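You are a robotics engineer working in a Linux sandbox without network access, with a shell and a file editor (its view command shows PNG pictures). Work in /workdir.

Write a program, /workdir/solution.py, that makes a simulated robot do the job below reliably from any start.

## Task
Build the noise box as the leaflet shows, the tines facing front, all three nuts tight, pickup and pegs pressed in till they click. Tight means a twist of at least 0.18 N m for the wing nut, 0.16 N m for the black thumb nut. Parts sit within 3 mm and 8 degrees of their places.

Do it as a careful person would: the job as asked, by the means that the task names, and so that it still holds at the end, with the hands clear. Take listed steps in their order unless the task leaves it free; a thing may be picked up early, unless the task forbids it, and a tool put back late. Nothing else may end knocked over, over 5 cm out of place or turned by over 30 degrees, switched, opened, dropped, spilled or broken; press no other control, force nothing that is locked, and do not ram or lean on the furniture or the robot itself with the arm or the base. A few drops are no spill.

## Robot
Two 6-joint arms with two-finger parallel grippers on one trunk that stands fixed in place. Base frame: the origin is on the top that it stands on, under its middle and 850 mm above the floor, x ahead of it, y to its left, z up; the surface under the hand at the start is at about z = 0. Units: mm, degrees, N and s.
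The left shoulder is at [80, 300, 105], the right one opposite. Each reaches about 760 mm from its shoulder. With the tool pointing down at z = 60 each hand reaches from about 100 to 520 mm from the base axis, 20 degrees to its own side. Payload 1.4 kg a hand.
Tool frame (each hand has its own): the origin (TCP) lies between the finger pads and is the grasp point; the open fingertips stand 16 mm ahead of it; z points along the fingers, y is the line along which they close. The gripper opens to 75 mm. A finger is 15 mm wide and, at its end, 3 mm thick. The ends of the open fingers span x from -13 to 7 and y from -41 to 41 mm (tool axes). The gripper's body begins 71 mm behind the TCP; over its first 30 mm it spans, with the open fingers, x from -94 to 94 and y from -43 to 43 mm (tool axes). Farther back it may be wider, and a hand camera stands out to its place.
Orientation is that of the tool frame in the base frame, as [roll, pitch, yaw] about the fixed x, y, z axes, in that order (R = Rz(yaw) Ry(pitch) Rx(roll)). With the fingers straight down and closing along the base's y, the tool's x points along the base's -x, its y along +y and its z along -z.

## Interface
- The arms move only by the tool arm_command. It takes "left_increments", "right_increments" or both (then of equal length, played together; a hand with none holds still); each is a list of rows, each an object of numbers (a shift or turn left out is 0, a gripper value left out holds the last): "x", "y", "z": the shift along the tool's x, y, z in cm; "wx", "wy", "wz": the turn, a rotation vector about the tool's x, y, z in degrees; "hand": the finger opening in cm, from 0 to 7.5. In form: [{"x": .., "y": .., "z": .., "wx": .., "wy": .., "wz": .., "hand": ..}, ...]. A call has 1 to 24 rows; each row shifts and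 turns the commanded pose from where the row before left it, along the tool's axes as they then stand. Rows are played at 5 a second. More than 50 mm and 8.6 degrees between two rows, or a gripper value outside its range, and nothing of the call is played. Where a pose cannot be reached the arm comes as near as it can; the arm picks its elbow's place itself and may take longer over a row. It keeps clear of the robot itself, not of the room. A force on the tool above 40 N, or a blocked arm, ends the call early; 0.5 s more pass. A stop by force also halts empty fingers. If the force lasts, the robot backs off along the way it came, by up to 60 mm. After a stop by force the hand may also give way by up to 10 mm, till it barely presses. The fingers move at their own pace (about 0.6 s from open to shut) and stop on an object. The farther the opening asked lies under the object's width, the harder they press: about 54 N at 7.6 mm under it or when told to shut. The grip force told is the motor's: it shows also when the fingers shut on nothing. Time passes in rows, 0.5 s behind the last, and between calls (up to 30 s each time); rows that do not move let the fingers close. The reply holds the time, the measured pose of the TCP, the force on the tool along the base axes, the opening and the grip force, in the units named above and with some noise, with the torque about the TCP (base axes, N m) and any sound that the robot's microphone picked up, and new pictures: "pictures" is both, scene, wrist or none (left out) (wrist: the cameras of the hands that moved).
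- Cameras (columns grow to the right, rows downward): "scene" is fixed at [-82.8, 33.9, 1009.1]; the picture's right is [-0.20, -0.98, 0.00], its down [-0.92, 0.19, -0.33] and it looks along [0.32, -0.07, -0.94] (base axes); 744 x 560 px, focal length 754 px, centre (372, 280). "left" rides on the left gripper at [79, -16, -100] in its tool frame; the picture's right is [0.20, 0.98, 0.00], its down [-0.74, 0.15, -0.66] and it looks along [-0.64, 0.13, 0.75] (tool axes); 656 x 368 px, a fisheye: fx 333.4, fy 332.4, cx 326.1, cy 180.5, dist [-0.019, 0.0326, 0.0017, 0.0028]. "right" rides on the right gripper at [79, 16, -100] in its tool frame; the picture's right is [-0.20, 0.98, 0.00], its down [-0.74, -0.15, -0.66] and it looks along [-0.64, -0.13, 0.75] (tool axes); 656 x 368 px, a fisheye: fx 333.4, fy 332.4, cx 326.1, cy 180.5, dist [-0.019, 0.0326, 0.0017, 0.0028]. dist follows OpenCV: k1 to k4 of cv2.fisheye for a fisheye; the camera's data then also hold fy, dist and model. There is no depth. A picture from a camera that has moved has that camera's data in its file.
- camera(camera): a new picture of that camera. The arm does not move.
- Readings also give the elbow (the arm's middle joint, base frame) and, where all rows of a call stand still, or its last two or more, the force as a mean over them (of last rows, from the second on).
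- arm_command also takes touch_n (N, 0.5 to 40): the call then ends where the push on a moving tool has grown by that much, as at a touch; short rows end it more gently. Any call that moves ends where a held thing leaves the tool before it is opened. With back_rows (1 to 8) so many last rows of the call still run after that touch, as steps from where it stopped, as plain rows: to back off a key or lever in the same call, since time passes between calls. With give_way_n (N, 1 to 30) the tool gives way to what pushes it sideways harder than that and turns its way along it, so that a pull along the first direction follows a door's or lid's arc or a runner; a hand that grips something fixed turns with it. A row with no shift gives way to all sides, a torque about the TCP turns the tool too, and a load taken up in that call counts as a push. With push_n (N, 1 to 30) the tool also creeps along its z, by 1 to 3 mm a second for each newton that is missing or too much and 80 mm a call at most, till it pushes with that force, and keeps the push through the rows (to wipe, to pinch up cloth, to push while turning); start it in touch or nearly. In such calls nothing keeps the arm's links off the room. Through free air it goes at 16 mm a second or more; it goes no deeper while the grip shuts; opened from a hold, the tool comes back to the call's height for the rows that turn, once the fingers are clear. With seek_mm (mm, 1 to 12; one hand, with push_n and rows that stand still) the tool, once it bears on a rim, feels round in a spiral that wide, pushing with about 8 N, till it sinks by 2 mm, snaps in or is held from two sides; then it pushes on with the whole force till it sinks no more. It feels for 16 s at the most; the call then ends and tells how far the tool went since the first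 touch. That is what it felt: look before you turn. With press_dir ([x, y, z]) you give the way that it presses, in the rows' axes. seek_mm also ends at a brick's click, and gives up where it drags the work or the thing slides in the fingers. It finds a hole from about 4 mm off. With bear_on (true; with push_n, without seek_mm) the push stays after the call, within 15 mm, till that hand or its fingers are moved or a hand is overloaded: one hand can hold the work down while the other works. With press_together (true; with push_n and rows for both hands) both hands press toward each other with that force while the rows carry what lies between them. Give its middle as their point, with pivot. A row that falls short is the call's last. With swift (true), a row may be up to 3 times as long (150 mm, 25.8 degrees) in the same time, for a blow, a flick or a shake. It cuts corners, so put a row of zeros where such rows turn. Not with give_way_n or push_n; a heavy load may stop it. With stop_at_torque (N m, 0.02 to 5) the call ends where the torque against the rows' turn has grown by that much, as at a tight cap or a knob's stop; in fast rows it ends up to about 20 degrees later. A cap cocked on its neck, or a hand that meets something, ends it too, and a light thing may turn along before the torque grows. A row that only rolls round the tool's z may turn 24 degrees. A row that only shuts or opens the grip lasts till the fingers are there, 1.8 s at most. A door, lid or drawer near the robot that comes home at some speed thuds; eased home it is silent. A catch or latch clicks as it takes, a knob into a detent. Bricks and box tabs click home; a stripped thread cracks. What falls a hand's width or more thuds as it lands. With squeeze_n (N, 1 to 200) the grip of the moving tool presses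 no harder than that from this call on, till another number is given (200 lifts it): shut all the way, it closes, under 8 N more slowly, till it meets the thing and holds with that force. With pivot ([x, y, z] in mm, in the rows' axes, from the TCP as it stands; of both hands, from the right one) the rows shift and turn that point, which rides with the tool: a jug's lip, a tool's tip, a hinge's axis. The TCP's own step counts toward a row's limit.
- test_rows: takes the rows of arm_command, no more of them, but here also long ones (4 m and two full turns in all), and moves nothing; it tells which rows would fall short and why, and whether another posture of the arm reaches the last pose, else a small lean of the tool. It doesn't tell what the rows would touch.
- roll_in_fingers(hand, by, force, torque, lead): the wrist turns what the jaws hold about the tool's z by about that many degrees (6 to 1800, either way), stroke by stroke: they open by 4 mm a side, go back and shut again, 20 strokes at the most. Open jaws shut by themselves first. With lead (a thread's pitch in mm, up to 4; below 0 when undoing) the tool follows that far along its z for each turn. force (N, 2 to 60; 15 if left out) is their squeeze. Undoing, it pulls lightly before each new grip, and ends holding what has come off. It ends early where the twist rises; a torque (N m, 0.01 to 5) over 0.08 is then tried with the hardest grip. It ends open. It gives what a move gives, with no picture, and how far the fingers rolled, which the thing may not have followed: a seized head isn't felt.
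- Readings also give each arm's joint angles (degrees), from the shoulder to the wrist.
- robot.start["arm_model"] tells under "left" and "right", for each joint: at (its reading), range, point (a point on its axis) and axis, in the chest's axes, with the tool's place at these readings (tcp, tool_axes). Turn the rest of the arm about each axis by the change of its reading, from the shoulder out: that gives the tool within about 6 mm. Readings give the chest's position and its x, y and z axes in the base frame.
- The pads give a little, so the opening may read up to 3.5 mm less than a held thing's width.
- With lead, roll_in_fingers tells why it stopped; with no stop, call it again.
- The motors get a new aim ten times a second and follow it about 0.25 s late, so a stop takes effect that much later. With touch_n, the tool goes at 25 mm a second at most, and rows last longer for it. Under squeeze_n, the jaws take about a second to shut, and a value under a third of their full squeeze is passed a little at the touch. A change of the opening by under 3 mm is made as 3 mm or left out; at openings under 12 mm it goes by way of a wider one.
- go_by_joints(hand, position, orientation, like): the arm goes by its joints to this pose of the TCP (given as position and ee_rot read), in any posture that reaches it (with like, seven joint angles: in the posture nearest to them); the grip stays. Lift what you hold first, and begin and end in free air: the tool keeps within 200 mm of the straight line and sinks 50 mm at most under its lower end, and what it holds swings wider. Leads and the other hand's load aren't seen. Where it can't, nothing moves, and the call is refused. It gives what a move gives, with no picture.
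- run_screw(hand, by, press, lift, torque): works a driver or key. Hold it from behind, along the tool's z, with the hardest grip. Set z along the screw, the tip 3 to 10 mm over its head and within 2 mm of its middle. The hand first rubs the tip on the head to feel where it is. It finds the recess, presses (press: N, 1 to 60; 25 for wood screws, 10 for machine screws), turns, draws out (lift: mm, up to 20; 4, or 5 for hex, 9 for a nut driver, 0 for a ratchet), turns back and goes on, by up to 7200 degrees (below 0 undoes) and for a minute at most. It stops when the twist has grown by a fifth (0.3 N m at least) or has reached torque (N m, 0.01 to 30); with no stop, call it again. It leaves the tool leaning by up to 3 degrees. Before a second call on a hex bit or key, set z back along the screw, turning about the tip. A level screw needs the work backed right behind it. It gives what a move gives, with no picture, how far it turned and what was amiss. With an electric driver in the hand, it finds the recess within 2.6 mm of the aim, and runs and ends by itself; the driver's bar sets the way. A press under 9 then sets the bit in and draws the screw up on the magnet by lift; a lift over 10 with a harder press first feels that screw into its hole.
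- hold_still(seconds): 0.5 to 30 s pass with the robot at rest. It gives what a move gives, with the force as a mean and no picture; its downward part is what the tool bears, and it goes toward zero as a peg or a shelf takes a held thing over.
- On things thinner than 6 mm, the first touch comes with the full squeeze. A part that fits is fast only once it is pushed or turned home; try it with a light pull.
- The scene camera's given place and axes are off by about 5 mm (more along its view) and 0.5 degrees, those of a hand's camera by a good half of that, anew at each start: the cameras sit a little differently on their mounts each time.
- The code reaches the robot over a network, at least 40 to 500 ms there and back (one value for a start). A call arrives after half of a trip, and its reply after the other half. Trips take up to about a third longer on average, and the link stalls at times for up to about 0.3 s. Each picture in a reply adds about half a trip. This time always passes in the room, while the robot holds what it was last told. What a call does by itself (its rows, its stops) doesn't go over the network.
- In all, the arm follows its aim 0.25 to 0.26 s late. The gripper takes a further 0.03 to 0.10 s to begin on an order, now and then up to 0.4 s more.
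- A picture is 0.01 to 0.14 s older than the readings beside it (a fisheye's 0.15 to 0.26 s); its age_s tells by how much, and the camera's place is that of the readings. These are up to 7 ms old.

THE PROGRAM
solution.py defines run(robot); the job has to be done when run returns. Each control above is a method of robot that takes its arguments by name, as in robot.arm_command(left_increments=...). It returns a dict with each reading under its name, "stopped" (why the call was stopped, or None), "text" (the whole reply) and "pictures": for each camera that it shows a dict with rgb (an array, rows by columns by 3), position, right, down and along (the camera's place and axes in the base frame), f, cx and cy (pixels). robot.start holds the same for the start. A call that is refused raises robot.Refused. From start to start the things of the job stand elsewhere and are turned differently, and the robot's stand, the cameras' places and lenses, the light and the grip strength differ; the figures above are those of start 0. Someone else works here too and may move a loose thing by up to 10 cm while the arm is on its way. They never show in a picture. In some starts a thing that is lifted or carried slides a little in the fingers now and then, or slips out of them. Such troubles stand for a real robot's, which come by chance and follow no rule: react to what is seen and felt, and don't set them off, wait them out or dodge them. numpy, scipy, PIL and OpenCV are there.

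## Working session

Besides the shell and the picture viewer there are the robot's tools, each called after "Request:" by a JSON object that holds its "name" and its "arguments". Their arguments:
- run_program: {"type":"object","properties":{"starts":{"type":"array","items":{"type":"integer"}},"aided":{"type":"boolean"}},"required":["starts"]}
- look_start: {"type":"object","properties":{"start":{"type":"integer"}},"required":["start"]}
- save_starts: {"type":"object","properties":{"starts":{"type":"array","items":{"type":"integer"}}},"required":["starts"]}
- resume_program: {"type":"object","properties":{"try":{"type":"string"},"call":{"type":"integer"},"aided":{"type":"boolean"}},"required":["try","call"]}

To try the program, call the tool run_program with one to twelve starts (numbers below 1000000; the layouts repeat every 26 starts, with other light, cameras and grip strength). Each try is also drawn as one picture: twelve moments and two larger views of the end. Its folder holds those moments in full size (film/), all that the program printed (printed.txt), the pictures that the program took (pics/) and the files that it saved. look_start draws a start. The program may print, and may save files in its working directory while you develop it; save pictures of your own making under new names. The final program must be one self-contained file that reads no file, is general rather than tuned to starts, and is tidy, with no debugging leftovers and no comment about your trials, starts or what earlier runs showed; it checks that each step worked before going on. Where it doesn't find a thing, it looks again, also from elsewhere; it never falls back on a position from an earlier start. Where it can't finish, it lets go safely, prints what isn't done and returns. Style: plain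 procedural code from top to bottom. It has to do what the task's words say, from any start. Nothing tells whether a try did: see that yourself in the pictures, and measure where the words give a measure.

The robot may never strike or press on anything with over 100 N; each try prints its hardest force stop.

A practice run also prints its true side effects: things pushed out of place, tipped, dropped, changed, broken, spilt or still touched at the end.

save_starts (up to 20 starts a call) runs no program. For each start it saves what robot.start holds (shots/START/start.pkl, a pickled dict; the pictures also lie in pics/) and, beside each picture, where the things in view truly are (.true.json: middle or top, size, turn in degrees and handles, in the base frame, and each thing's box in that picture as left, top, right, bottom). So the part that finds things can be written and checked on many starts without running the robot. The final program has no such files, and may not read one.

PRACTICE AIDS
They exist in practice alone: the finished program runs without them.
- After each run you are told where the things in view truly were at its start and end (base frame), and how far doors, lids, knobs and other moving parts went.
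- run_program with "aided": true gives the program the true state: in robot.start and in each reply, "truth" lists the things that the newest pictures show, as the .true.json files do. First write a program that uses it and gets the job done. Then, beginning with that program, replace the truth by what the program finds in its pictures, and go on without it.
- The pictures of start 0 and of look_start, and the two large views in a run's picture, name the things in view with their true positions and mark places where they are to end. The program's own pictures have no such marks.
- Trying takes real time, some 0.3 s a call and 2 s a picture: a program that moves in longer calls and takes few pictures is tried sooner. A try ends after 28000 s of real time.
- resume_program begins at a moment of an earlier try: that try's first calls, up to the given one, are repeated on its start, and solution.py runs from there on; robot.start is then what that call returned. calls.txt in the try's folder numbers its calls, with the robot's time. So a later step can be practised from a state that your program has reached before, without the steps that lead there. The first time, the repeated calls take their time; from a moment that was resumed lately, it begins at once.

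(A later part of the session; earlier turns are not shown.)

```bash
cd /workdir; cat src/f_motion.py dev/exp1.py dev/par.py dev/rec.py dev/build.py solution.py
```

```text
# ---------------------------------------------------------------- moving

# The joints stick. A joint rests quietly when its aim lies REST from it; it trails its aim by DRAG while it moves;
# and a pulse of one row moves it by PULSE_GAIN times what the pulse has beyond its threshold.
REST = np.array([0, -0.08, -0.22, 0, 0, 0])
DRAG = np.array([0.55, 1.2, 1.1, 1.4, 1.15, 1.05])
THRESHOLD = np.array([0.24, 0.3, 0.7, 0.7, 0.52, 0.45])
PULSE_GAIN = np.array([0.33, 0.55, 0.48, 0.41, 0.34, 0.4])
STEP_GAIN = np.array([0.75, 0.87, 0.79, 0.56, 0.66, 0.57])
SCATTER = np.array([0.12, 0.18, 0.25, 0.14, 0.08, 0.12])


def resume(hand):
    """Sets the arm's aim to where the arm is, when it is not known after a call that ended early."""
    q = np.clip(arms[hand]['q'] + REST, JOINT_LOW + 1, JOINT_HIGH - 1)
    T = link_poses(hand, q)[-1]
    note(session['robot'].go_by_joints(hand=hand, position=T[:3, 3].tolist(), orientation=Rotation.from_matrix(
        T[:3, :3]).as_euler('xyz', degrees=True).tolist()))
    arms[hand]['aim'] = q


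def play(hand, aims, opening=None, **options):
    """Sends the arm's aim through a list of joint angles, one row each. False if that was cut short."""
    rows, last = [], arms[hand]['aim']
    for aim in np.clip(aims, JOINT_LOW + 0.5, JOINT_HIGH - 0.5):
        step = untwist(inverse(link_poses(hand, last)[-1]) @ link_poses(hand, aim)[-1])
        parts = int(max(length(step[:3]) / 45, length(step[3:]) / 8)) + 1
        poses = [link_poses(hand, q)[-1] for q in np.linspace(last, aim, parts + 1)]
        for A, B in zip(poses, poses[1:]):
            step = untwist(inverse(A) @ B) / (10, 10, 10, 1, 1, 1)
            rows.append(dict(zip(('x', 'y', 'z', 'wx', 'wy', 'wz'), step.tolist())))
        last = aim
    if opening is not None:
        rows[0]['hand'] = float(np.clip(opening, 0, 75)) / 10
    for part in np.array_split(rows, np.ceil(len(rows) / 24)):
        reply = note(session['robot'].arm_command(**{hand + '_increments': list(part)}, **options))
        if reply['stopped'] or 'out of reach' in reply['text']:
            resume(hand)
            return False
    arms[hand]['aim'] = last
    return True


def follow(hand, corners, speed=150, opening=None):
    """Moves through a list of joint angles at an even pace (mm/s), leading each joint by its drag."""
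    path = np.array([arms[hand]['q'], *corners])
    tips = np.array([link_poses(hand, q)[-1][:3, 3] for q in path])
    moves = np.diff(path, axis=0)
    spans = np.maximum(length(np.diff(tips, axis=0)), 4.5 * np.abs(moves).max(1)) + 1e-6
    marks = np.r_[0, np.cumsum(spans)]
    count = int(marks[-1] / (speed * 0.2)) + 3
    progress = np.cumsum(np.minimum(np.minimum(np.arange(count) + 1, np.arange(count, 0, -1)), 3))
    stops = progress / progress[-1] * marks[-1]
    aims = np.stack([np.interp(stops, marks, column) for column in path.T], 1) + REST
    ahead = np.stack([np.interp(stops, marks, column) - np.interp(stops - 25, marks, column) for column in path.T], 1)
    led = aims + DRAG * np.clip(ahead / 0.5, -1, 1)
    return play(hand, [*led, led[-1], led[-1], aims[-1], aims[-1]], opening)


def line_of_joints(hand, A, B):
    """Joint angles along the straight line from pose A to pose B; None if it leaves the arm's reach."""
    step = gap(A, B)
    parts = int(max(length(step[:3]) / 15, length(step[3:]) / 10)) + 1
    path = [joints_for(hand, pose(twist(step * k / parts)[:3, :3] @ A[:3, :3], A[:3, 3] + step[:3] * k / parts))
            for k in range(1, parts + 1)]
    return None if any(q is None for q in path) else path


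def glide(hand, T, speed=60, opening=None):
    """Moves the tool straight to pose T."""
    path = line_of_joints(hand, true_tool(hand), T)
    return path is not None and follow(hand, path, speed, opening)


def nudge(hand, wish):
    """Moves the joints by small amounts, with pulses, and learns from it how hard each one sticks."""
    arm = arms[hand]
    start, sign = arm['q'], np.sign(wish)
    wish = wish + np.where(sign == 0, 0, arm['slack'] + sign * BACKLASH)
    side = (sign > 0).astype(int), np.arange(6)
    threshold = THRESHOLD + arm['stick'][side]
    threshold[1] += 0.12 * abs(gravity_torques(hand, start)[1])
    pulse = sign * (threshold + (1 - STEP_GAIN) * np.minimum(np.abs(wish), 1.5)) / PULSE_GAIN
    aims = [start + REST]
    for group in ((1, 1, 0, 0, 1, 0), (0, 0, 1, 0, 0, 0), (0, 0, 0, 1, 0, 1)):
        if (sign * group).any():
            aims += [aims[-1] + (wish + pulse) * group, aims[-1] + wish * group]
    play(hand, aims + aims[-1:])
    short = sign * (wish - (arm['q'] - start))
    arm['stick'][side] = np.clip(arm['stick'][side] + 0.5 * np.clip(short, -0.3, 0.3), -0.35, 0.6)


def miss(hand, T, point):
    """How far a point of the tool, and the tool's turn, are from where they would be at pose T."""
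    return gap(true_tool(hand) @ shift(*point), T @ shift(*point))


def settle(hand, T, tolerance, point=(0, 0, 0), tries=10):
    """Nudges the tool to pose T, till a point of it is within the tolerance (shifts and turns, base axes)."""
    for count in range(tries):
        error = miss(hand, T, point) / tolerance
        if max(length(error[:2]), abs(error[2]), np.abs(error[3:]).max() / 1.5) < 1 + 0.06 * count:
            return True
        links = link_poses(hand, arms[hand]['q'])
        J = jacobian(hand, links, place(links[6], point)) / np.array(tolerance)[:, None]
        best, wish = np.inf, None
        for chosen in itertools.product((0, 1), repeat=6):
            K = J * chosen
            step = np.linalg.solve(K.T @ K + 0.01 * np.eye(6), K.T @ error)
            cost = np.sum((error - K @ step) ** 2) + np.sum((K * SCATTER) ** 2) * (0.6 if count else 0.2)
            if any(chosen) and cost < best:
                best, wish = cost, step
        if np.abs(wish).max() > 2.5:
            follow(hand, [arms[hand]['q'] + wish], 40)
        else:
            nudge(hand, wish)
    return False


def set_fingers(hand, opening, **options):
    play(hand, [arms[hand]['aim']] * 3, opening, **options)
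    return arms[hand]['opening']


def snap(camera):
    return prepare(session['robot'].camera(camera=camera)['pictures'][camera])


from par import *
from rec import Rec
np.set_printoptions(precision=2, suppress=True, linewidth=200)
def tool(p, head=0, tilt=0): return pose(rz(head) @ ry(180 - tilt), p)
def azim(h, p): return np.degrees(np.arctan2(p[1] - 300 * SIDE[h], p[0] - 60))
BOX = build('box', PAR['box'])
def see_fingers(h, pic):
    S = build('finger', PAR['finger'], arms[h]['opening']); pred = lambda m: inverse(camera_seat(h, m)); X, H = slopes(pred, belief['mean'], SLOT[h][10:16])
    X, sc = scan(pic, S, [shift(0, 0, d) @ X for d in (-8, -4, 0, 4, 8)], 7); F = fit(pic, S, X, H @ belief['cov'] @ H.T + np.diag([1, 1, 1, .1, .1, .1]) ** 2)
    if F['share'] > .6: learn(pred, SLOT[h][10:16], F)
    return F
def see_box(h, pic, verbose=True):
    pred = lambda m: inverse(true_camera(h, m)) @ landmark('box', m); idx = np.r_[SLOT[h], SLOT['box']]
    X0, H = slopes(pred, belief['mean'], idx); C = H @ belief['cov'] @ H.T; bl = [(gripper(arms[h]['opening']), inverse(camera_seat(h)))]
    sd = np.sqrt(np.diag(C)); X = X0
    if sd[:3].max() > 2.5:
        zs = (-15, 0, 15) if sd[2] > 6 else (0,)
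        X, sc = scan(pic, BOX, [X0 @ pose(rz(t), (0, 0, z)) for t in np.arange(-2, 3) * min(sd[5], 2.5) for z in zs], min(3 * sd[:2].max(), 40), bl)
    F = fit(pic, BOX, X, 4 * C + np.diag([.5, .5, .5, .2, .2, .2]) ** 2, bl, (12, 9, 6, 4, 2.5, 2) if sd[:3].max() > 2.5 else (6, 4, 2.5, 2)); T0 = true_tool(h); B0 = landmark('box')
    if F['share'] > .45: learn(pred, idx, F)
    F['inn'] = gap(T0, B0 @ inverse(landmark('box')) @ true_tool(h))
    if verbose: print('  box', h, round(F['share'], 2), F['count'], 'sd', sd, 'tool moved', F['inn'])
    return F
def run(robot):
    R = Rec(robot); begin(R); rng = np.random.default_rng(1)
    t = robot.start['truth'][0]; set_landmark('box', pose(rz(t['yaw']), t['centre'][:2] + [40]), (4, 4, 1.5))
    for h, s in SIDE.items():
        resume(h); home = joints_for(h, tool((330, 290 * s, 190), 0, 18)); follow(h, [home])
        B = landmark('box')
        def go(p, dh, tilt):
            while joints_for(h, tool(p, azim(h, p) + dh, tilt)) is None and tilt < 50: tilt += 3
            T = tool(p, azim(h, p) + dh, tilt); follow(h, [joints_for(h, T)]); R.mark('far', h=h, T=T); print('far miss', miss(h, T, (0, 0, 0))); return T
        go(place(B, (-40 * s, 30, 190)), 0, 15); pic = snap(h); print(see_fingers(h, pic)['share']); see_box(h, pic)
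        set_fingers(h, 50); pic = snap(h); print(see_fingers(h, pic)['share']); see_box(h, pic); set_fingers(h, 75)
        for k in range(6):
            go(place(B, (-50 * s + rng.uniform(-60, 60), rng.uniform(-30, 70), rng.uniform(130, 190))), rng.uniform(-50, 50), rng.uniform(0, 20)); see_box(h, snap(h))
        for k in range(5):
            T = go(place(B, (-50 * s + rng.uniform(-50, 40), rng.uniform(-20, 50), rng.uniform(115, 125))), rng.uniform(-40, 40), 0); see_box(h, snap(h))
            for j in range(3):
                n = R.n; ok = settle(h, T, (.4, .4, .8, 1.2, 1.2, 1.2)); R.mark('fine', h=h, T=T); print('settle', ok, R.n - n, miss(h, T, (0, 0, 0))); see_box(h, snap(h))
                T = shift(*rng.uniform(-2, 2, 2), -2) @ T
        print(h, arms[h]['stick'], belief['mean'][SLOT[h]]); follow(h, [joints_for(h, shift(0, 0, 30) @ true_tool(h) @ pose(ry(-10))), home])
from lib import *
import lib
def make_shape(S, C=(), step=0.5): return lib.make_shape(S, [circle(*c) for c in C], step=step)
PAR = dict(
 box=dict(W=130., H=80., top=40., slab=15., inset=0.3, ring=5.57, ring2=6.6, hole=2.8, hole2=3.85, rec=17.17, sr=2.88, sh=24.7, tip=27.5, tr=1.7, ph=72.7, pt=75.5),
 finger=dict(x1=6.9, x0=-4.9, z0=15.9, t0=2.8, zt=16., z1=-11.4, t1=7.4, xa=-23.7, t2=22.9, xb=-46.3, x2=7.35, x3=7.1, ya=0.4, yb=2.1),
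 bridge=dict(L=44., W=10., h=10., hole=3.5),
 comb=dict(L=44., W=10., h=9., hole=3.5, tw=4.5, l0=46., dl=5., pitch=14., z0=7.5, z1=9.),
 wing=dict(r0=6.5, r1=6.5, r2=5.5, h=8., hole=2.7, t=1.5, xa=6., za=2., xb=13., zb=7., xc=16., zc=13., xd=13.5, zd=17., xe=9.5, ze=15., xf=6., zf=8.),
 pickup=dict(r0=17., r1=17., z1=19., r2=15., h=21.),
 black=dict(r=7., h=30., hole=3.3), white=dict(r=7., h=22., hole=3.3), thumb=dict(r=12., h=10., hole=3.),
 large=dict(r=28., z1=5., r2=25., z2=11., r3=19., z3=17.5, r4=12., z4=22., r5=5., h=24., hole=3.3),
 small=dict(r=22., z1=5., r2=19.5, z2=10., r3=15., z3=14.5, r4=10., z4=18., r5=5., h=20., hole=3.3),
 stand=dict(L=44., W=66., h=18.),
 peg=dict(rc=7.5, hc=15., ch=1.5, rod=1.6, r=6., z0=12., z1=22., z2=25., r2=3., L=0.),
 spring=dict(rs=7.5, r=8., z0=12., z1=19., L=0.),
 leaflet=dict(W=210., L=297., a=62.),
)
def build(kind, g, L=0):
    g = type('G', (), g)
    if kind == 'box':
        S = [block(-g.W, g.W, -g.H, g.H, -g.slab, 0), block(-g.W + g.inset, g.W - g.inset, -g.H + g.inset, g.H - g.inset, -g.top, -g.slab)]
        for u, v, a, b in ((-98, -12, g.sh, g.tip), (-38, -12, g.sh, g.tip), (86, -28, g.ph, g.pt)):
            S.append(turned([(g.sr, 0), (g.sr, a), (g.tr, b)], u, v, 16))
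        C = [(14, -30, 0, g.rec)]
        for i, u in enumerate((-108, -74, -40, -6, 52, 100)): C += [(u, 54, 0, g.ring if i < 4 else g.ring2), (u, 54, 0, g.hole if i < 4 else g.hole2)]
        return make_shape(S, C, 1.0)
    if kind == 'finger':
        w = np.array([(g.x3, g.t2, -47.85), (g.x2, g.t1, g.z1), (g.x1, g.t0, g.zt), (g.x1, 0, g.zt), (g.x0, 0, g.z0), (g.xa, g.ya, -5.85), (g.xb, g.yb, -30.85)])
        return lib.make_shape([], [(w + (0, L / 2, 0)) * (1, s, 1) for s in (1, -1)], (0, 0, -1))
    if kind == 'bridge': return make_shape([block(-g.L, g.L, -g.W, g.W, 0, g.h)], [(x, 0, g.h, g.hole) for x in (-30, 30)])
    if kind == 'comb':
        return make_shape([block(-g.L, g.L, -g.W, g.W, 0, g.h)] + [block((i - 2.5) * g.pitch - g.tw, (i - 2.5) * g.pitch + g.tw, -g.W - g.l0 + i * g.dl, -g.W, g.z0, g.z1) for i in range(6)], [(x, 0, g.h, g.hole) for x in (-30, 30)])
    if kind == 'wing':
        w = [(g.xa, g.za), (g.xb, g.zb), (g.xc, g.zc), (g.xd, g.zd), (g.xe, g.ze), (g.xf, g.zf)]
        return make_shape([turned([(g.r0, 0), (g.r1, g.h - 1), (g.r2, g.h)])] + [np.array([(s * x, t, z) for x, z in w for t in (-g.t, g.t)]) for s in (1, -1)], [(0, 0, g.h, g.hole)])
    if kind == 'pickup': return make_shape([turned([(g.r0, 0), (g.r1, g.z1), (g.r2, g.h)], count=36)])
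    if kind in ('black', 'white', 'thumb'): return make_shape([turned([(g.r, 0), (g.r, g.h)])], [(0, 0, g.h, g.hole)])
    if kind in ('large', 'small'): return make_shape([turned([(g.r, 0), (g.r, g.z1), (g.r2, g.z2), (g.r3, g.z3), (g.r4, g.z4), (g.r5, g.h)], count=48)], [(0, 0, g.h, g.hole)])
    if kind == 'stand': return make_shape([block(-g.L, g.L, -g.W, g.W, 0, g.h)], step=1.)
    if kind == 'peg':
        L = L + g.L
        return make_shape([turned([(g.rc, L - g.hc), (g.rc, L - g.ch), (g.rc - g.ch, L)]), turned([(g.rod, g.z2), (g.rod, L - g.hc)], count=12), turned([(g.r, g.z0), (g.r, g.z1), (g.r2, g.z2)])])
    if kind == 'spring':
        return make_shape([turned([(g.rs, g.z1), (g.rs, L + g.L)]), turned([(g.r, g.z0), (g.r, g.z1)])])
    if kind == 'leaflet':
        c, s = np.cos(np.radians(g.a)) * g.L, np.sin(np.radians(g.a)) * g.L
        return make_shape([np.array([(x, y, z) for x in (-g.W, g.W) for y, z in ((0, 0), (c, s), (2 * c, 0))])], step=2.)

def gripper(opening):
    S = []
    for s in (1, -1):
        for c in ([(7, 0, 16), (-5, 0, 16), (7, 3, 16), (-5, 3, 16), (7.4, 0, -11), (7.4, 7.4, -11), (-28, 0, -11), (-28, 6, -11)],
                  [(7.4, 0, -11), (7.4, 7.4, -11), (-28, 0, -11), (-28, 6, -11), (7.4, 0, -71), (7.4, 26, -55), (7.4, 26, -71), (-85, 0, -71), (-85, 20, -71)]):
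            S.append((np.array(c, float) + (0, opening / 2, 0)) * (1, s, 1))
    return lib.make_shape(S + [block(-94, -5, -60, 60, -101, -68)], step=50)
import pickle, glob, cv2, numpy as np, time
class Rec:
    """records every call; notes added with .mark()"""
    def __init__(s, robot):
        s.robot = robot; s.start = robot.start; s.Refused = robot.Refused; s.f = open('rec.pkl', 'wb'); s.n = 0; s.put('start', {}, robot.start)
    def put(s, name, kw, r):
        d = {k: v for k, v in r.items() if k != 'pictures'}
        d['pictures'] = {c: {k: v for k, v in p.items() if k != 'rgb'} for c, p in (r.get('pictures') or {}).items()}
        pickle.dump((name, kw, d), s.f); s.f.flush()
    def mark(s, tag, **kw): pickle.dump(('mark', dict(kw, tag=tag), {'pictures': {}}), s.f); s.f.flush()
    def __getattr__(s, name):
        def call(**kw):
            try: r = getattr(s.robot, name)(**kw)
            except s.Refused as e:
                print('REFUSED', name, e); pickle.dump((name, kw, {'refused': str(e), 'pictures': {}}), s.f); s.f.flush(); raise
            s.n += 1; s.put(name, kw, r)
            if r.get('stopped') or 'out of reach' in r.get('text', ''): print('  !! call', s.n, name, r.get('stopped'), [l for l in r['text'].split('\n') if 'reach' in l][:1])
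            return r
        return call
def records(run, lazy=False):
    run = glob.glob(f'/workdir/runs/{run}*')[0]; out = []; f = open(run + '/rec.pkl', 'rb')
    files = {c: sorted(glob.glob(f'{run}/pics/*_{c}.png'), key=lambda x: int(x.split('/')[-1].split('_')[0])) for c in ('left', 'right', 'scene')}
    while True:
        try: name, kw, d = pickle.load(f)
        except Exception: break
        for c, p in d['pictures'].items(): p['file'] = files[c].pop(0) if files[c] else None
        out.append((name, kw, d))
    return out
def full(d):
    d = dict(d); d['pictures'] = {c: dict(p, rgb=cv2.imread(p['file'])[:, :, ::-1].copy()) for c, p in d['pictures'].items()}
    return d
class End(BaseException): pass
class Replay:
    class Refused(Exception): pass
    def __init__(s, run):
        s.R = [r for r in records(run) if r[0] != 'mark']; s.start = full(s.R[0][2]); s.n = 0
    def mark(s, *a, **k): pass
    def __getattr__(s, name):
        def call(**kw):
            s.n += 1
            if s.n >= len(s.R) or s.R[s.n][0] != name: raise End(f'{s.n} wanted {name}')
            if 'refused' in s.R[s.n][2]: raise s.Refused(s.R[s.n][2]['refused'])
            return full(s.R[s.n][2])
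        return call
import glob
src = ''.join(open(f).read() for f in sorted(glob.glob('/workdir/src/[a-z]_*.py')))
open('/workdir/dev/lib.py', 'w').write(src)
import sys; sys.path.insert(0, '/workdir/dev')
from exp1 import run
```

```bash
cd /workdir; cat dev/vis.py dev/f6.py dev/f7.py dev/sheet.py; cat shots/3/pics/000_scene.true.json | head -c 5000
```

```text
from par import *
import pickle
from sheet import sheet
np.set_printoptions(precision=2, suppress=True, linewidth=200)
def load(run):
    L = pickle.load(open(f'/workdir/runs/{run}/log.pkl', 'rb')); out = []
    for i, d in enumerate(L):
        if 'file' in d:
            h = d['file'][5:-4]; p = dict(d['pictures'][h]); p['rgb'] = cv2.imread(f'/workdir/runs/{run}/' + d['file'])[:, :, ::-1].copy()
            out.append(dict(h=h, p=prepare(p), d=d, i=i))
    return L, out
def cam_pose(p):
    U, _, V = np.linalg.svd(np.array([p['right'], p['down'], p['along']], float).T)
    return pose(U @ V, p['position'])
def draw(p, fits, k=2, crop=None, size=None, text='', gamma=.8):
    """fits: list of fit results or outlines"""
    im = (255 * (p['rgb'][:, :, ::-1] / 255.) ** gamma).astype(np.uint8); o = np.zeros(2)
    if crop is not None:
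        uv = np.vstack([f.get('edge', f)['pixels'] for f in fits]) if len(fits) else np.zeros((0, 2))
        if not len(uv): uv = np.array([[0, 0], im.shape[1::-1]])
        c = (uv.min(0) + uv.max(0)) / 2; r = int(np.ptp(uv, axis=0).max() / 2 + crop); o = np.round(c - r)
        k = size / (2 * r); M = np.array([[k, 0, (0.5 - o[0]) * k - .5], [0, k, (0.5 - o[1]) * k - .5]]); im = cv2.warpAffine(im, M, (size, size), flags=cv2.INTER_CUBIC)
    else: im = cv2.resize(im, None, fx=k, fy=k, interpolation=cv2.INTER_CUBIC)
    for f in fits:
        e = f.get('edge', f); res = f.get('residual', np.zeros(len(e['pixels'])))
        for u, r in zip(e['pixels'], res):
            cv2.circle(im, tuple(np.round(((u - o + .5) * k - .5) * 8).astype(int).tolist()), 9, (0, 255, 0) if abs(r) < 1 else (0, 0, 255), -1, cv2.LINE_AA, 3)
    cv2.putText(im, text, (3, 14), 0, .45, (0, 255, 255), 1)
    return im
from scipy.spatial import cKDTree
MOUNT0 = {h: pose(Rotation.from_matrix([[0.2029 * s, -0.7385, -0.643], [0.9792, 0.1531 * s, 0.1332 * s], [0, -0.6567, 0.7542]]).as_matrix(), (78.8, -16.25 * s, -100.5)) for h, s in SIDE.items()}
def tune(kind, groups, free, rounds=(4, 3, 2.5, 2, 2), sig=2.0, G=None):
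    """groups: dict(X0 prior pose in a shared frame, spread, views=[dict(p, C (camera from shared), L, blockers)])"""
    G = dict(G or PAR[kind]); G0 = dict(G); n = len(free)
    for g in groups: g.setdefault('v', np.zeros(6))
    for reach in rounds:
        cache = {}
        def shp(k, L):
            if (k, L) not in cache: cache[k, L] = build(kind, dict(G, **({k: G[k] + .05} if k else {})), L)
            return cache[k, L]
        N = n + 6 * len(groups); H = np.zeros((N, N)); b = np.zeros(N); allr = []
        for gi, g in enumerate(groups):
            sl = slice(n + 6 * gi, n + 6 * gi + 6)
            for v in g['views']:
                p = v['p']; X = v['C'] @ g['X0'] @ twist(g['v']); L = round(v.get('L', 0), 1)
                e = outline(p, shp(None, L), X, v.get('blockers', ()), 2.0)
                if len(e['points']) < 8: continue
                off, clear = nearest_edges(p, e['pixels'], e['normals'], reach); v['F'] = dict(edge=e, residual=np.where(clear > .3, off, 9))
                J = np.zeros((len(off), N))
                push = np.stack([((project(p, place(X, e['points'] + 0.01 * a)) - e['pixels']) * e['normals']).sum(1) / 0.01 for a in np.eye(3)], 1)
                J[:, sl] = np.c_[push, np.radians(np.cross(e['points'], push))]
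                for i, k in enumerate(free):
                    e2 = outline(p, shp(k, L), X, (), 0.01); j = cKDTree(e2['points']).query(e['points'])[1]
                    d = ((e2['pixels'][j] - e['pixels']) * e['normals']).sum(1) / .05
                    J[:, i] = np.where((abs((e2['normals'][j] * e['normals']).sum(1)) > .9995) & (abs(d) < 15), d, 0)
                w = (clear > .3) * clear / (1 + (off / max(reach / 3, .6)) ** 2) ** 2 / .5 ** 2
                H += J.T @ (J * w[:, None]); b += J.T @ (w * off); allr.append(np.where(clear > .3, off, 9))
            W = np.diag(1 / np.array(g['spread'], float) ** 2); H[sl, sl] += W; b[sl] -= W @ g['v']
        H[:n, :n] += np.eye(n) / sig ** 2; b[:n] -= np.array([G[k] - G0[k] for k in free]) / sig ** 2
        x = np.linalg.solve(H, b)
        for i, k in enumerate(free): G[k] += x[i]
        for gi, g in enumerate(groups): g['v'] = g['v'] + x[n + 6 * gi:n + 6 * gi + 6]
    r = np.concatenate(allr); sd = np.sqrt(np.diag(np.linalg.inv(H)))
    print(kind, 'share', round(np.mean(abs(r) < 1), 2), 'rms', round(np.sqrt(np.mean(r[abs(r) < 1] ** 2)), 2), ', '.join(f'{k}={G[k]:.2f}({sd[i]:.2f})' for i, k in enumerate(free)))
    return G
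_pics = {}
def pic_of(v):
    if v['file'] not in _pics: _pics[v['file']] = prepare(dict(v['cam'], rgb=cv2.imread(v['file'])[:, :, ::-1].copy()))
    return _pics[v['file']]
def blk(v): return [(gripper(v['open']), inverse(v['seat']))]
from vis import *
import sys
out = pickle.load(open('views.pkl', 'rb'))
NAME = dict(bridge='walnut bridge', comb='tine comb', wing='wing nut', pickup='orange pickup', black='long black sleeve', white='short white sleeve', thumb='black thumb nut', large='large bell', small='small bell')
def groups_for(kind, name, z=0, L=0, dyaw=0, near=260, per=5):
    S = build(kind, PAR[kind], L); groups = []
    for run, o in out.items():
        for t in o['truth']:
            if t['name'] != name: continue
            X0 = pose(rz(t['yaw'] + dyaw), t['centre'][:2] + [z])
            if kind == 'comb': X0 = X0 @ shift(0, 23, 0)
            c = []
            for v in o['V']:
                X = inverse(v['C']) @ X0; d = length(X[:3, 3])
                if d > near or v['tag'] == 'finger' and v['open'] < 70: continue
                p = pic_of(v); bl = blk(v) + [(BOX, inverse(v['C']) @ v['B'])]; n = len(outline(p, S, X, bl)['points']); uv = project(p, X[:3, 3])
                if n > .9 * len(outline(p, S, X)['points']) and n > 20 and 20 < uv[1] < 300 and 30 < uv[0] < 620: c.append((d, v, bl))
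            for d, v, bl in sorted(c, key=lambda x: x[0])[:per]:
                p = pic_of(v); X, sc = scan(p, S, [inverse(v['C']) @ X0], 5, bl)
                groups.append(dict(X0=v['C'] @ X, spread=(1.5, 1.5, .7, .2, .2, 1.5), views=[dict(p=p, C=inverse(v['C']), blockers=bl, L=L)], d=d, off=untwist(inverse(X0) @ v['C'] @ X), run=run))
    return sorted(groups, key=lambda g: g['d'])
BOX = build('box', PAR['box'])
if __name__ == '__main__':
    ims = []
    for kind in sys.argv[1:]:
        groups = groups_for(kind, NAME[kind])[:14]
        free = [k for k in PAR[kind] if k not in dict(large=['z2', 'z3', 'z4'], small=['z2', 'z3', 'z4']).get(kind, [])]
        G = tune(kind, groups, free, (4, 3, 3, 2, 2, 2), 1)
        print('   ', len(groups), 'd', round(groups[0]['d']), round(groups[-1]['d']), 'offset', np.mean([g['off'] + g['v'] for g in groups], 0), np.std([g['off'] + g['v'] for g in groups], 0))
        ims += [draw(g['views'][0]['p'], [g['views'][0]['F']], crop=8, size=320, text=kind) for g in groups[:2] + groups[4:5]]
    sheet(ims, 6)
from f6 import *
import time
groups = []; ims = []
for s in (0, 3, 9, 10, 22, 4, 2, 19):
    d = pickle.load(open(f'../shots/{s}/start.pkl', 'rb')); p = prepare(d['pictures']['scene']); C = inverse(cam_pose(p)); best = (-1,)
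    for a in (48, 52, 56, 60, 64, 68):
        S = build('leaflet', dict(PAR['leaflet'], a=a))
        X, sc = scan(p, S, [C @ pose(rz(-90 + t), (x, y, 0)) for t in (-3, 0, 3) for x in (450, 520) for y in (-70, 0, 70)], 40)
        if sc > best[0]: best = (sc, a, X)
    print(s, best[:2], untwist(inverse(C) @ best[2]))
    groups.append(dict(X0=inverse(C) @ best[2], spread=(10, 10, 6, .5, .5, 3), views=[dict(p=p, C=C)]))
    S = build('leaflet', dict(PAR['leaflet'], a=best[1])); ims.append(draw(p, [outline(p, S, best[2])], .66))
sheet(ims, 4)
import sys, cv2, numpy as np
def sheet(files, cols=3, out='/workdir/v/a.png', scale=1, crop=None, rot=False):
    ims = []
    for f in files:
        im = cv2.imread(f) if isinstance(f, str) else f
        if crop: im = im[crop[1]:crop[3], crop[0]:crop[2]]
        if rot: im = im[::-1, ::-1]
        im = cv2.resize(im, None, fx=scale, fy=scale, interpolation=cv2.INTER_CUBIC if scale >= 1 else cv2.INTER_AREA)
        if isinstance(f, str): cv2.putText(im, f.split('/')[-1][:-4], (3, 14), 0, .5, (0, 255, 255), 1)
        ims.append(im)
    H = max(i.shape[0] for i in ims); W = max(i.shape[1] for i in ims)
    ims = [np.pad(i, ((0, H - i.shape[0]), (0, W - i.shape[1]), (0, 0))) for i in ims]
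    while len(ims) % cols: ims.append(ims[0] * 0)
    cv2.imwrite(out, np.vstack([np.hstack(ims[i:i + cols]) for i in range(0, len(ims), cols)]))
if __name__ == '__main__':
    sheet(sys.argv[3:], int(sys.argv[1]), scale=float(sys.argv[2]))
{"time_s": 0.0, "things": [{"name": "noise box body", "centre": [232.0, 4.0, 55.0], "size": [260.0, 160.0, 110.0], "yaw": -98.0, "tilt": 0, "foot_top_z": [0.0, 110.0], "box": [277, 278, 475, 401]}, {"name": "walnut bridge", "centre": [408.0, -264.0, 5.0], "size": [88.0, 20.0, 10.0], "yaw": -112.0, "tilt": 0, "foot_top_z": [0.0, 10.0], "box": [498, 197, 558, 221]}, {"name": "tine comb", "centre": [404.0, 125.0, 5.0], "size": [88.0, 66.0, 9.0], "yaw": -71.0, "tilt": 0, "foot_top_z": [0.0, 9.0], "box": [238, 219, 300, 277]}, {"name": "long black sleeve", "centre": [89.0, -121.0, 15.0], "size": [15.0, 14.0, 30.0], "yaw": -70.0, "tilt": 0, "foot_top_z": [0.0, 30.0], "box": [479, 417, 493, 434]}, {"name": "large bell", "centre": [217.0, -316.0, 12.0], "size": [56.0, 56.0, 24.0], "yaw": -125.0, "tilt": 0, "foot_top_z": [0.0, 24.0], "box": [577, 298, 618, 337]}, {"name": "short white sleeve", "centre": [231.0, -246.0, 11.0], "size": [15.0, 14.0, 22.0], "yaw": -97.0, "tilt": 0, "foot_top_z": [0.0, 22.0], "box": [541, 306, 555, 322]}, {"name": "small bell", "centre": [339.0, -266.0, 10.0], "size": [44.0, 44.0, 20.0], "yaw": -88.0, "tilt": 0, "foot_top_z": [0.0, 20.0], "box": [526, 234, 557, 263]}, {"name": "wing nut", "centre": [417.0, 24.0, 9.0], "size": [32.0, 13.0, 17.0], "yaw": -34.0, "tilt": 0, "foot_top_z": [0.0, 17.0], "box": [335, 220, 346, 239]}, {"name": "wing nut", "centre": [402.0, -62.0, 9.0], "size": [32.0, 13.0, 17.0], "yaw": 11.0, "tilt": 0, "foot_top_z": [0.0, 17.0], "box": [394, 219, 404, 239]}, {"name": "orange pickup", "centre":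 [409.0, -145.0, 11.0], "size": [34.0, 34.0, 21.0], "yaw": -88.0, "tilt": 0, "foot_top_z": [0.0, 21.0], "box": [440, 205, 463, 231]}, {"name": "black thumb nut", "centre": [363.0, -166.0, 5.0], "size": [24.0, 23.0, 10.0], "yaw": -82.0, "tilt": 0, "foot_top_z": [0.0, 10.0], "box": [464, 236, 481, 253]}, {"name": "short spring peg", "centre": [239.0, 231.0, 36.0], "size": [17.0, 17.0, 60.0], "yaw": -86.0, "tilt": 0, "foot_top_z": [6.0, 66.0], "box": [198, 344, 217, 367]}, {"name": "long spring peg", "centre": [279.0, 277.0, 50.0], "size": [17.0, 17.0, 88.0], "yaw": -86.0, "tilt": 0, "foot_top_z": [6.0, 94.0], "box": [155, 313, 181, 345]}, {"name": "red tone peg", "centre": [192.0, 272.0, 35.0], "size": [15.0, 15.0, 58.0], "yaw": -86.0, "tilt": 0, "foot_top_z": [6.0, 64.0], "box": [169, 383, 188, 404]}, {"name": "yellow tone peg", "centre": [282.0, 233.0, 43.0], "size": [15.0, 15.0, 74.0], "yaw": -86.0, "tilt": 0, "foot_top_z": [6.0, 80.0], "box": [192, 310, 211, 337]}, {"name": "green tone peg", "centre": [195.0, 228.0, 51.0], "size": [15.0, 15.0, 90.0], "yaw": -86.0, "tilt": 0, "foot_top_z": [6.0, 96.0], "box": [198, 368, 220, 396]}]}
```

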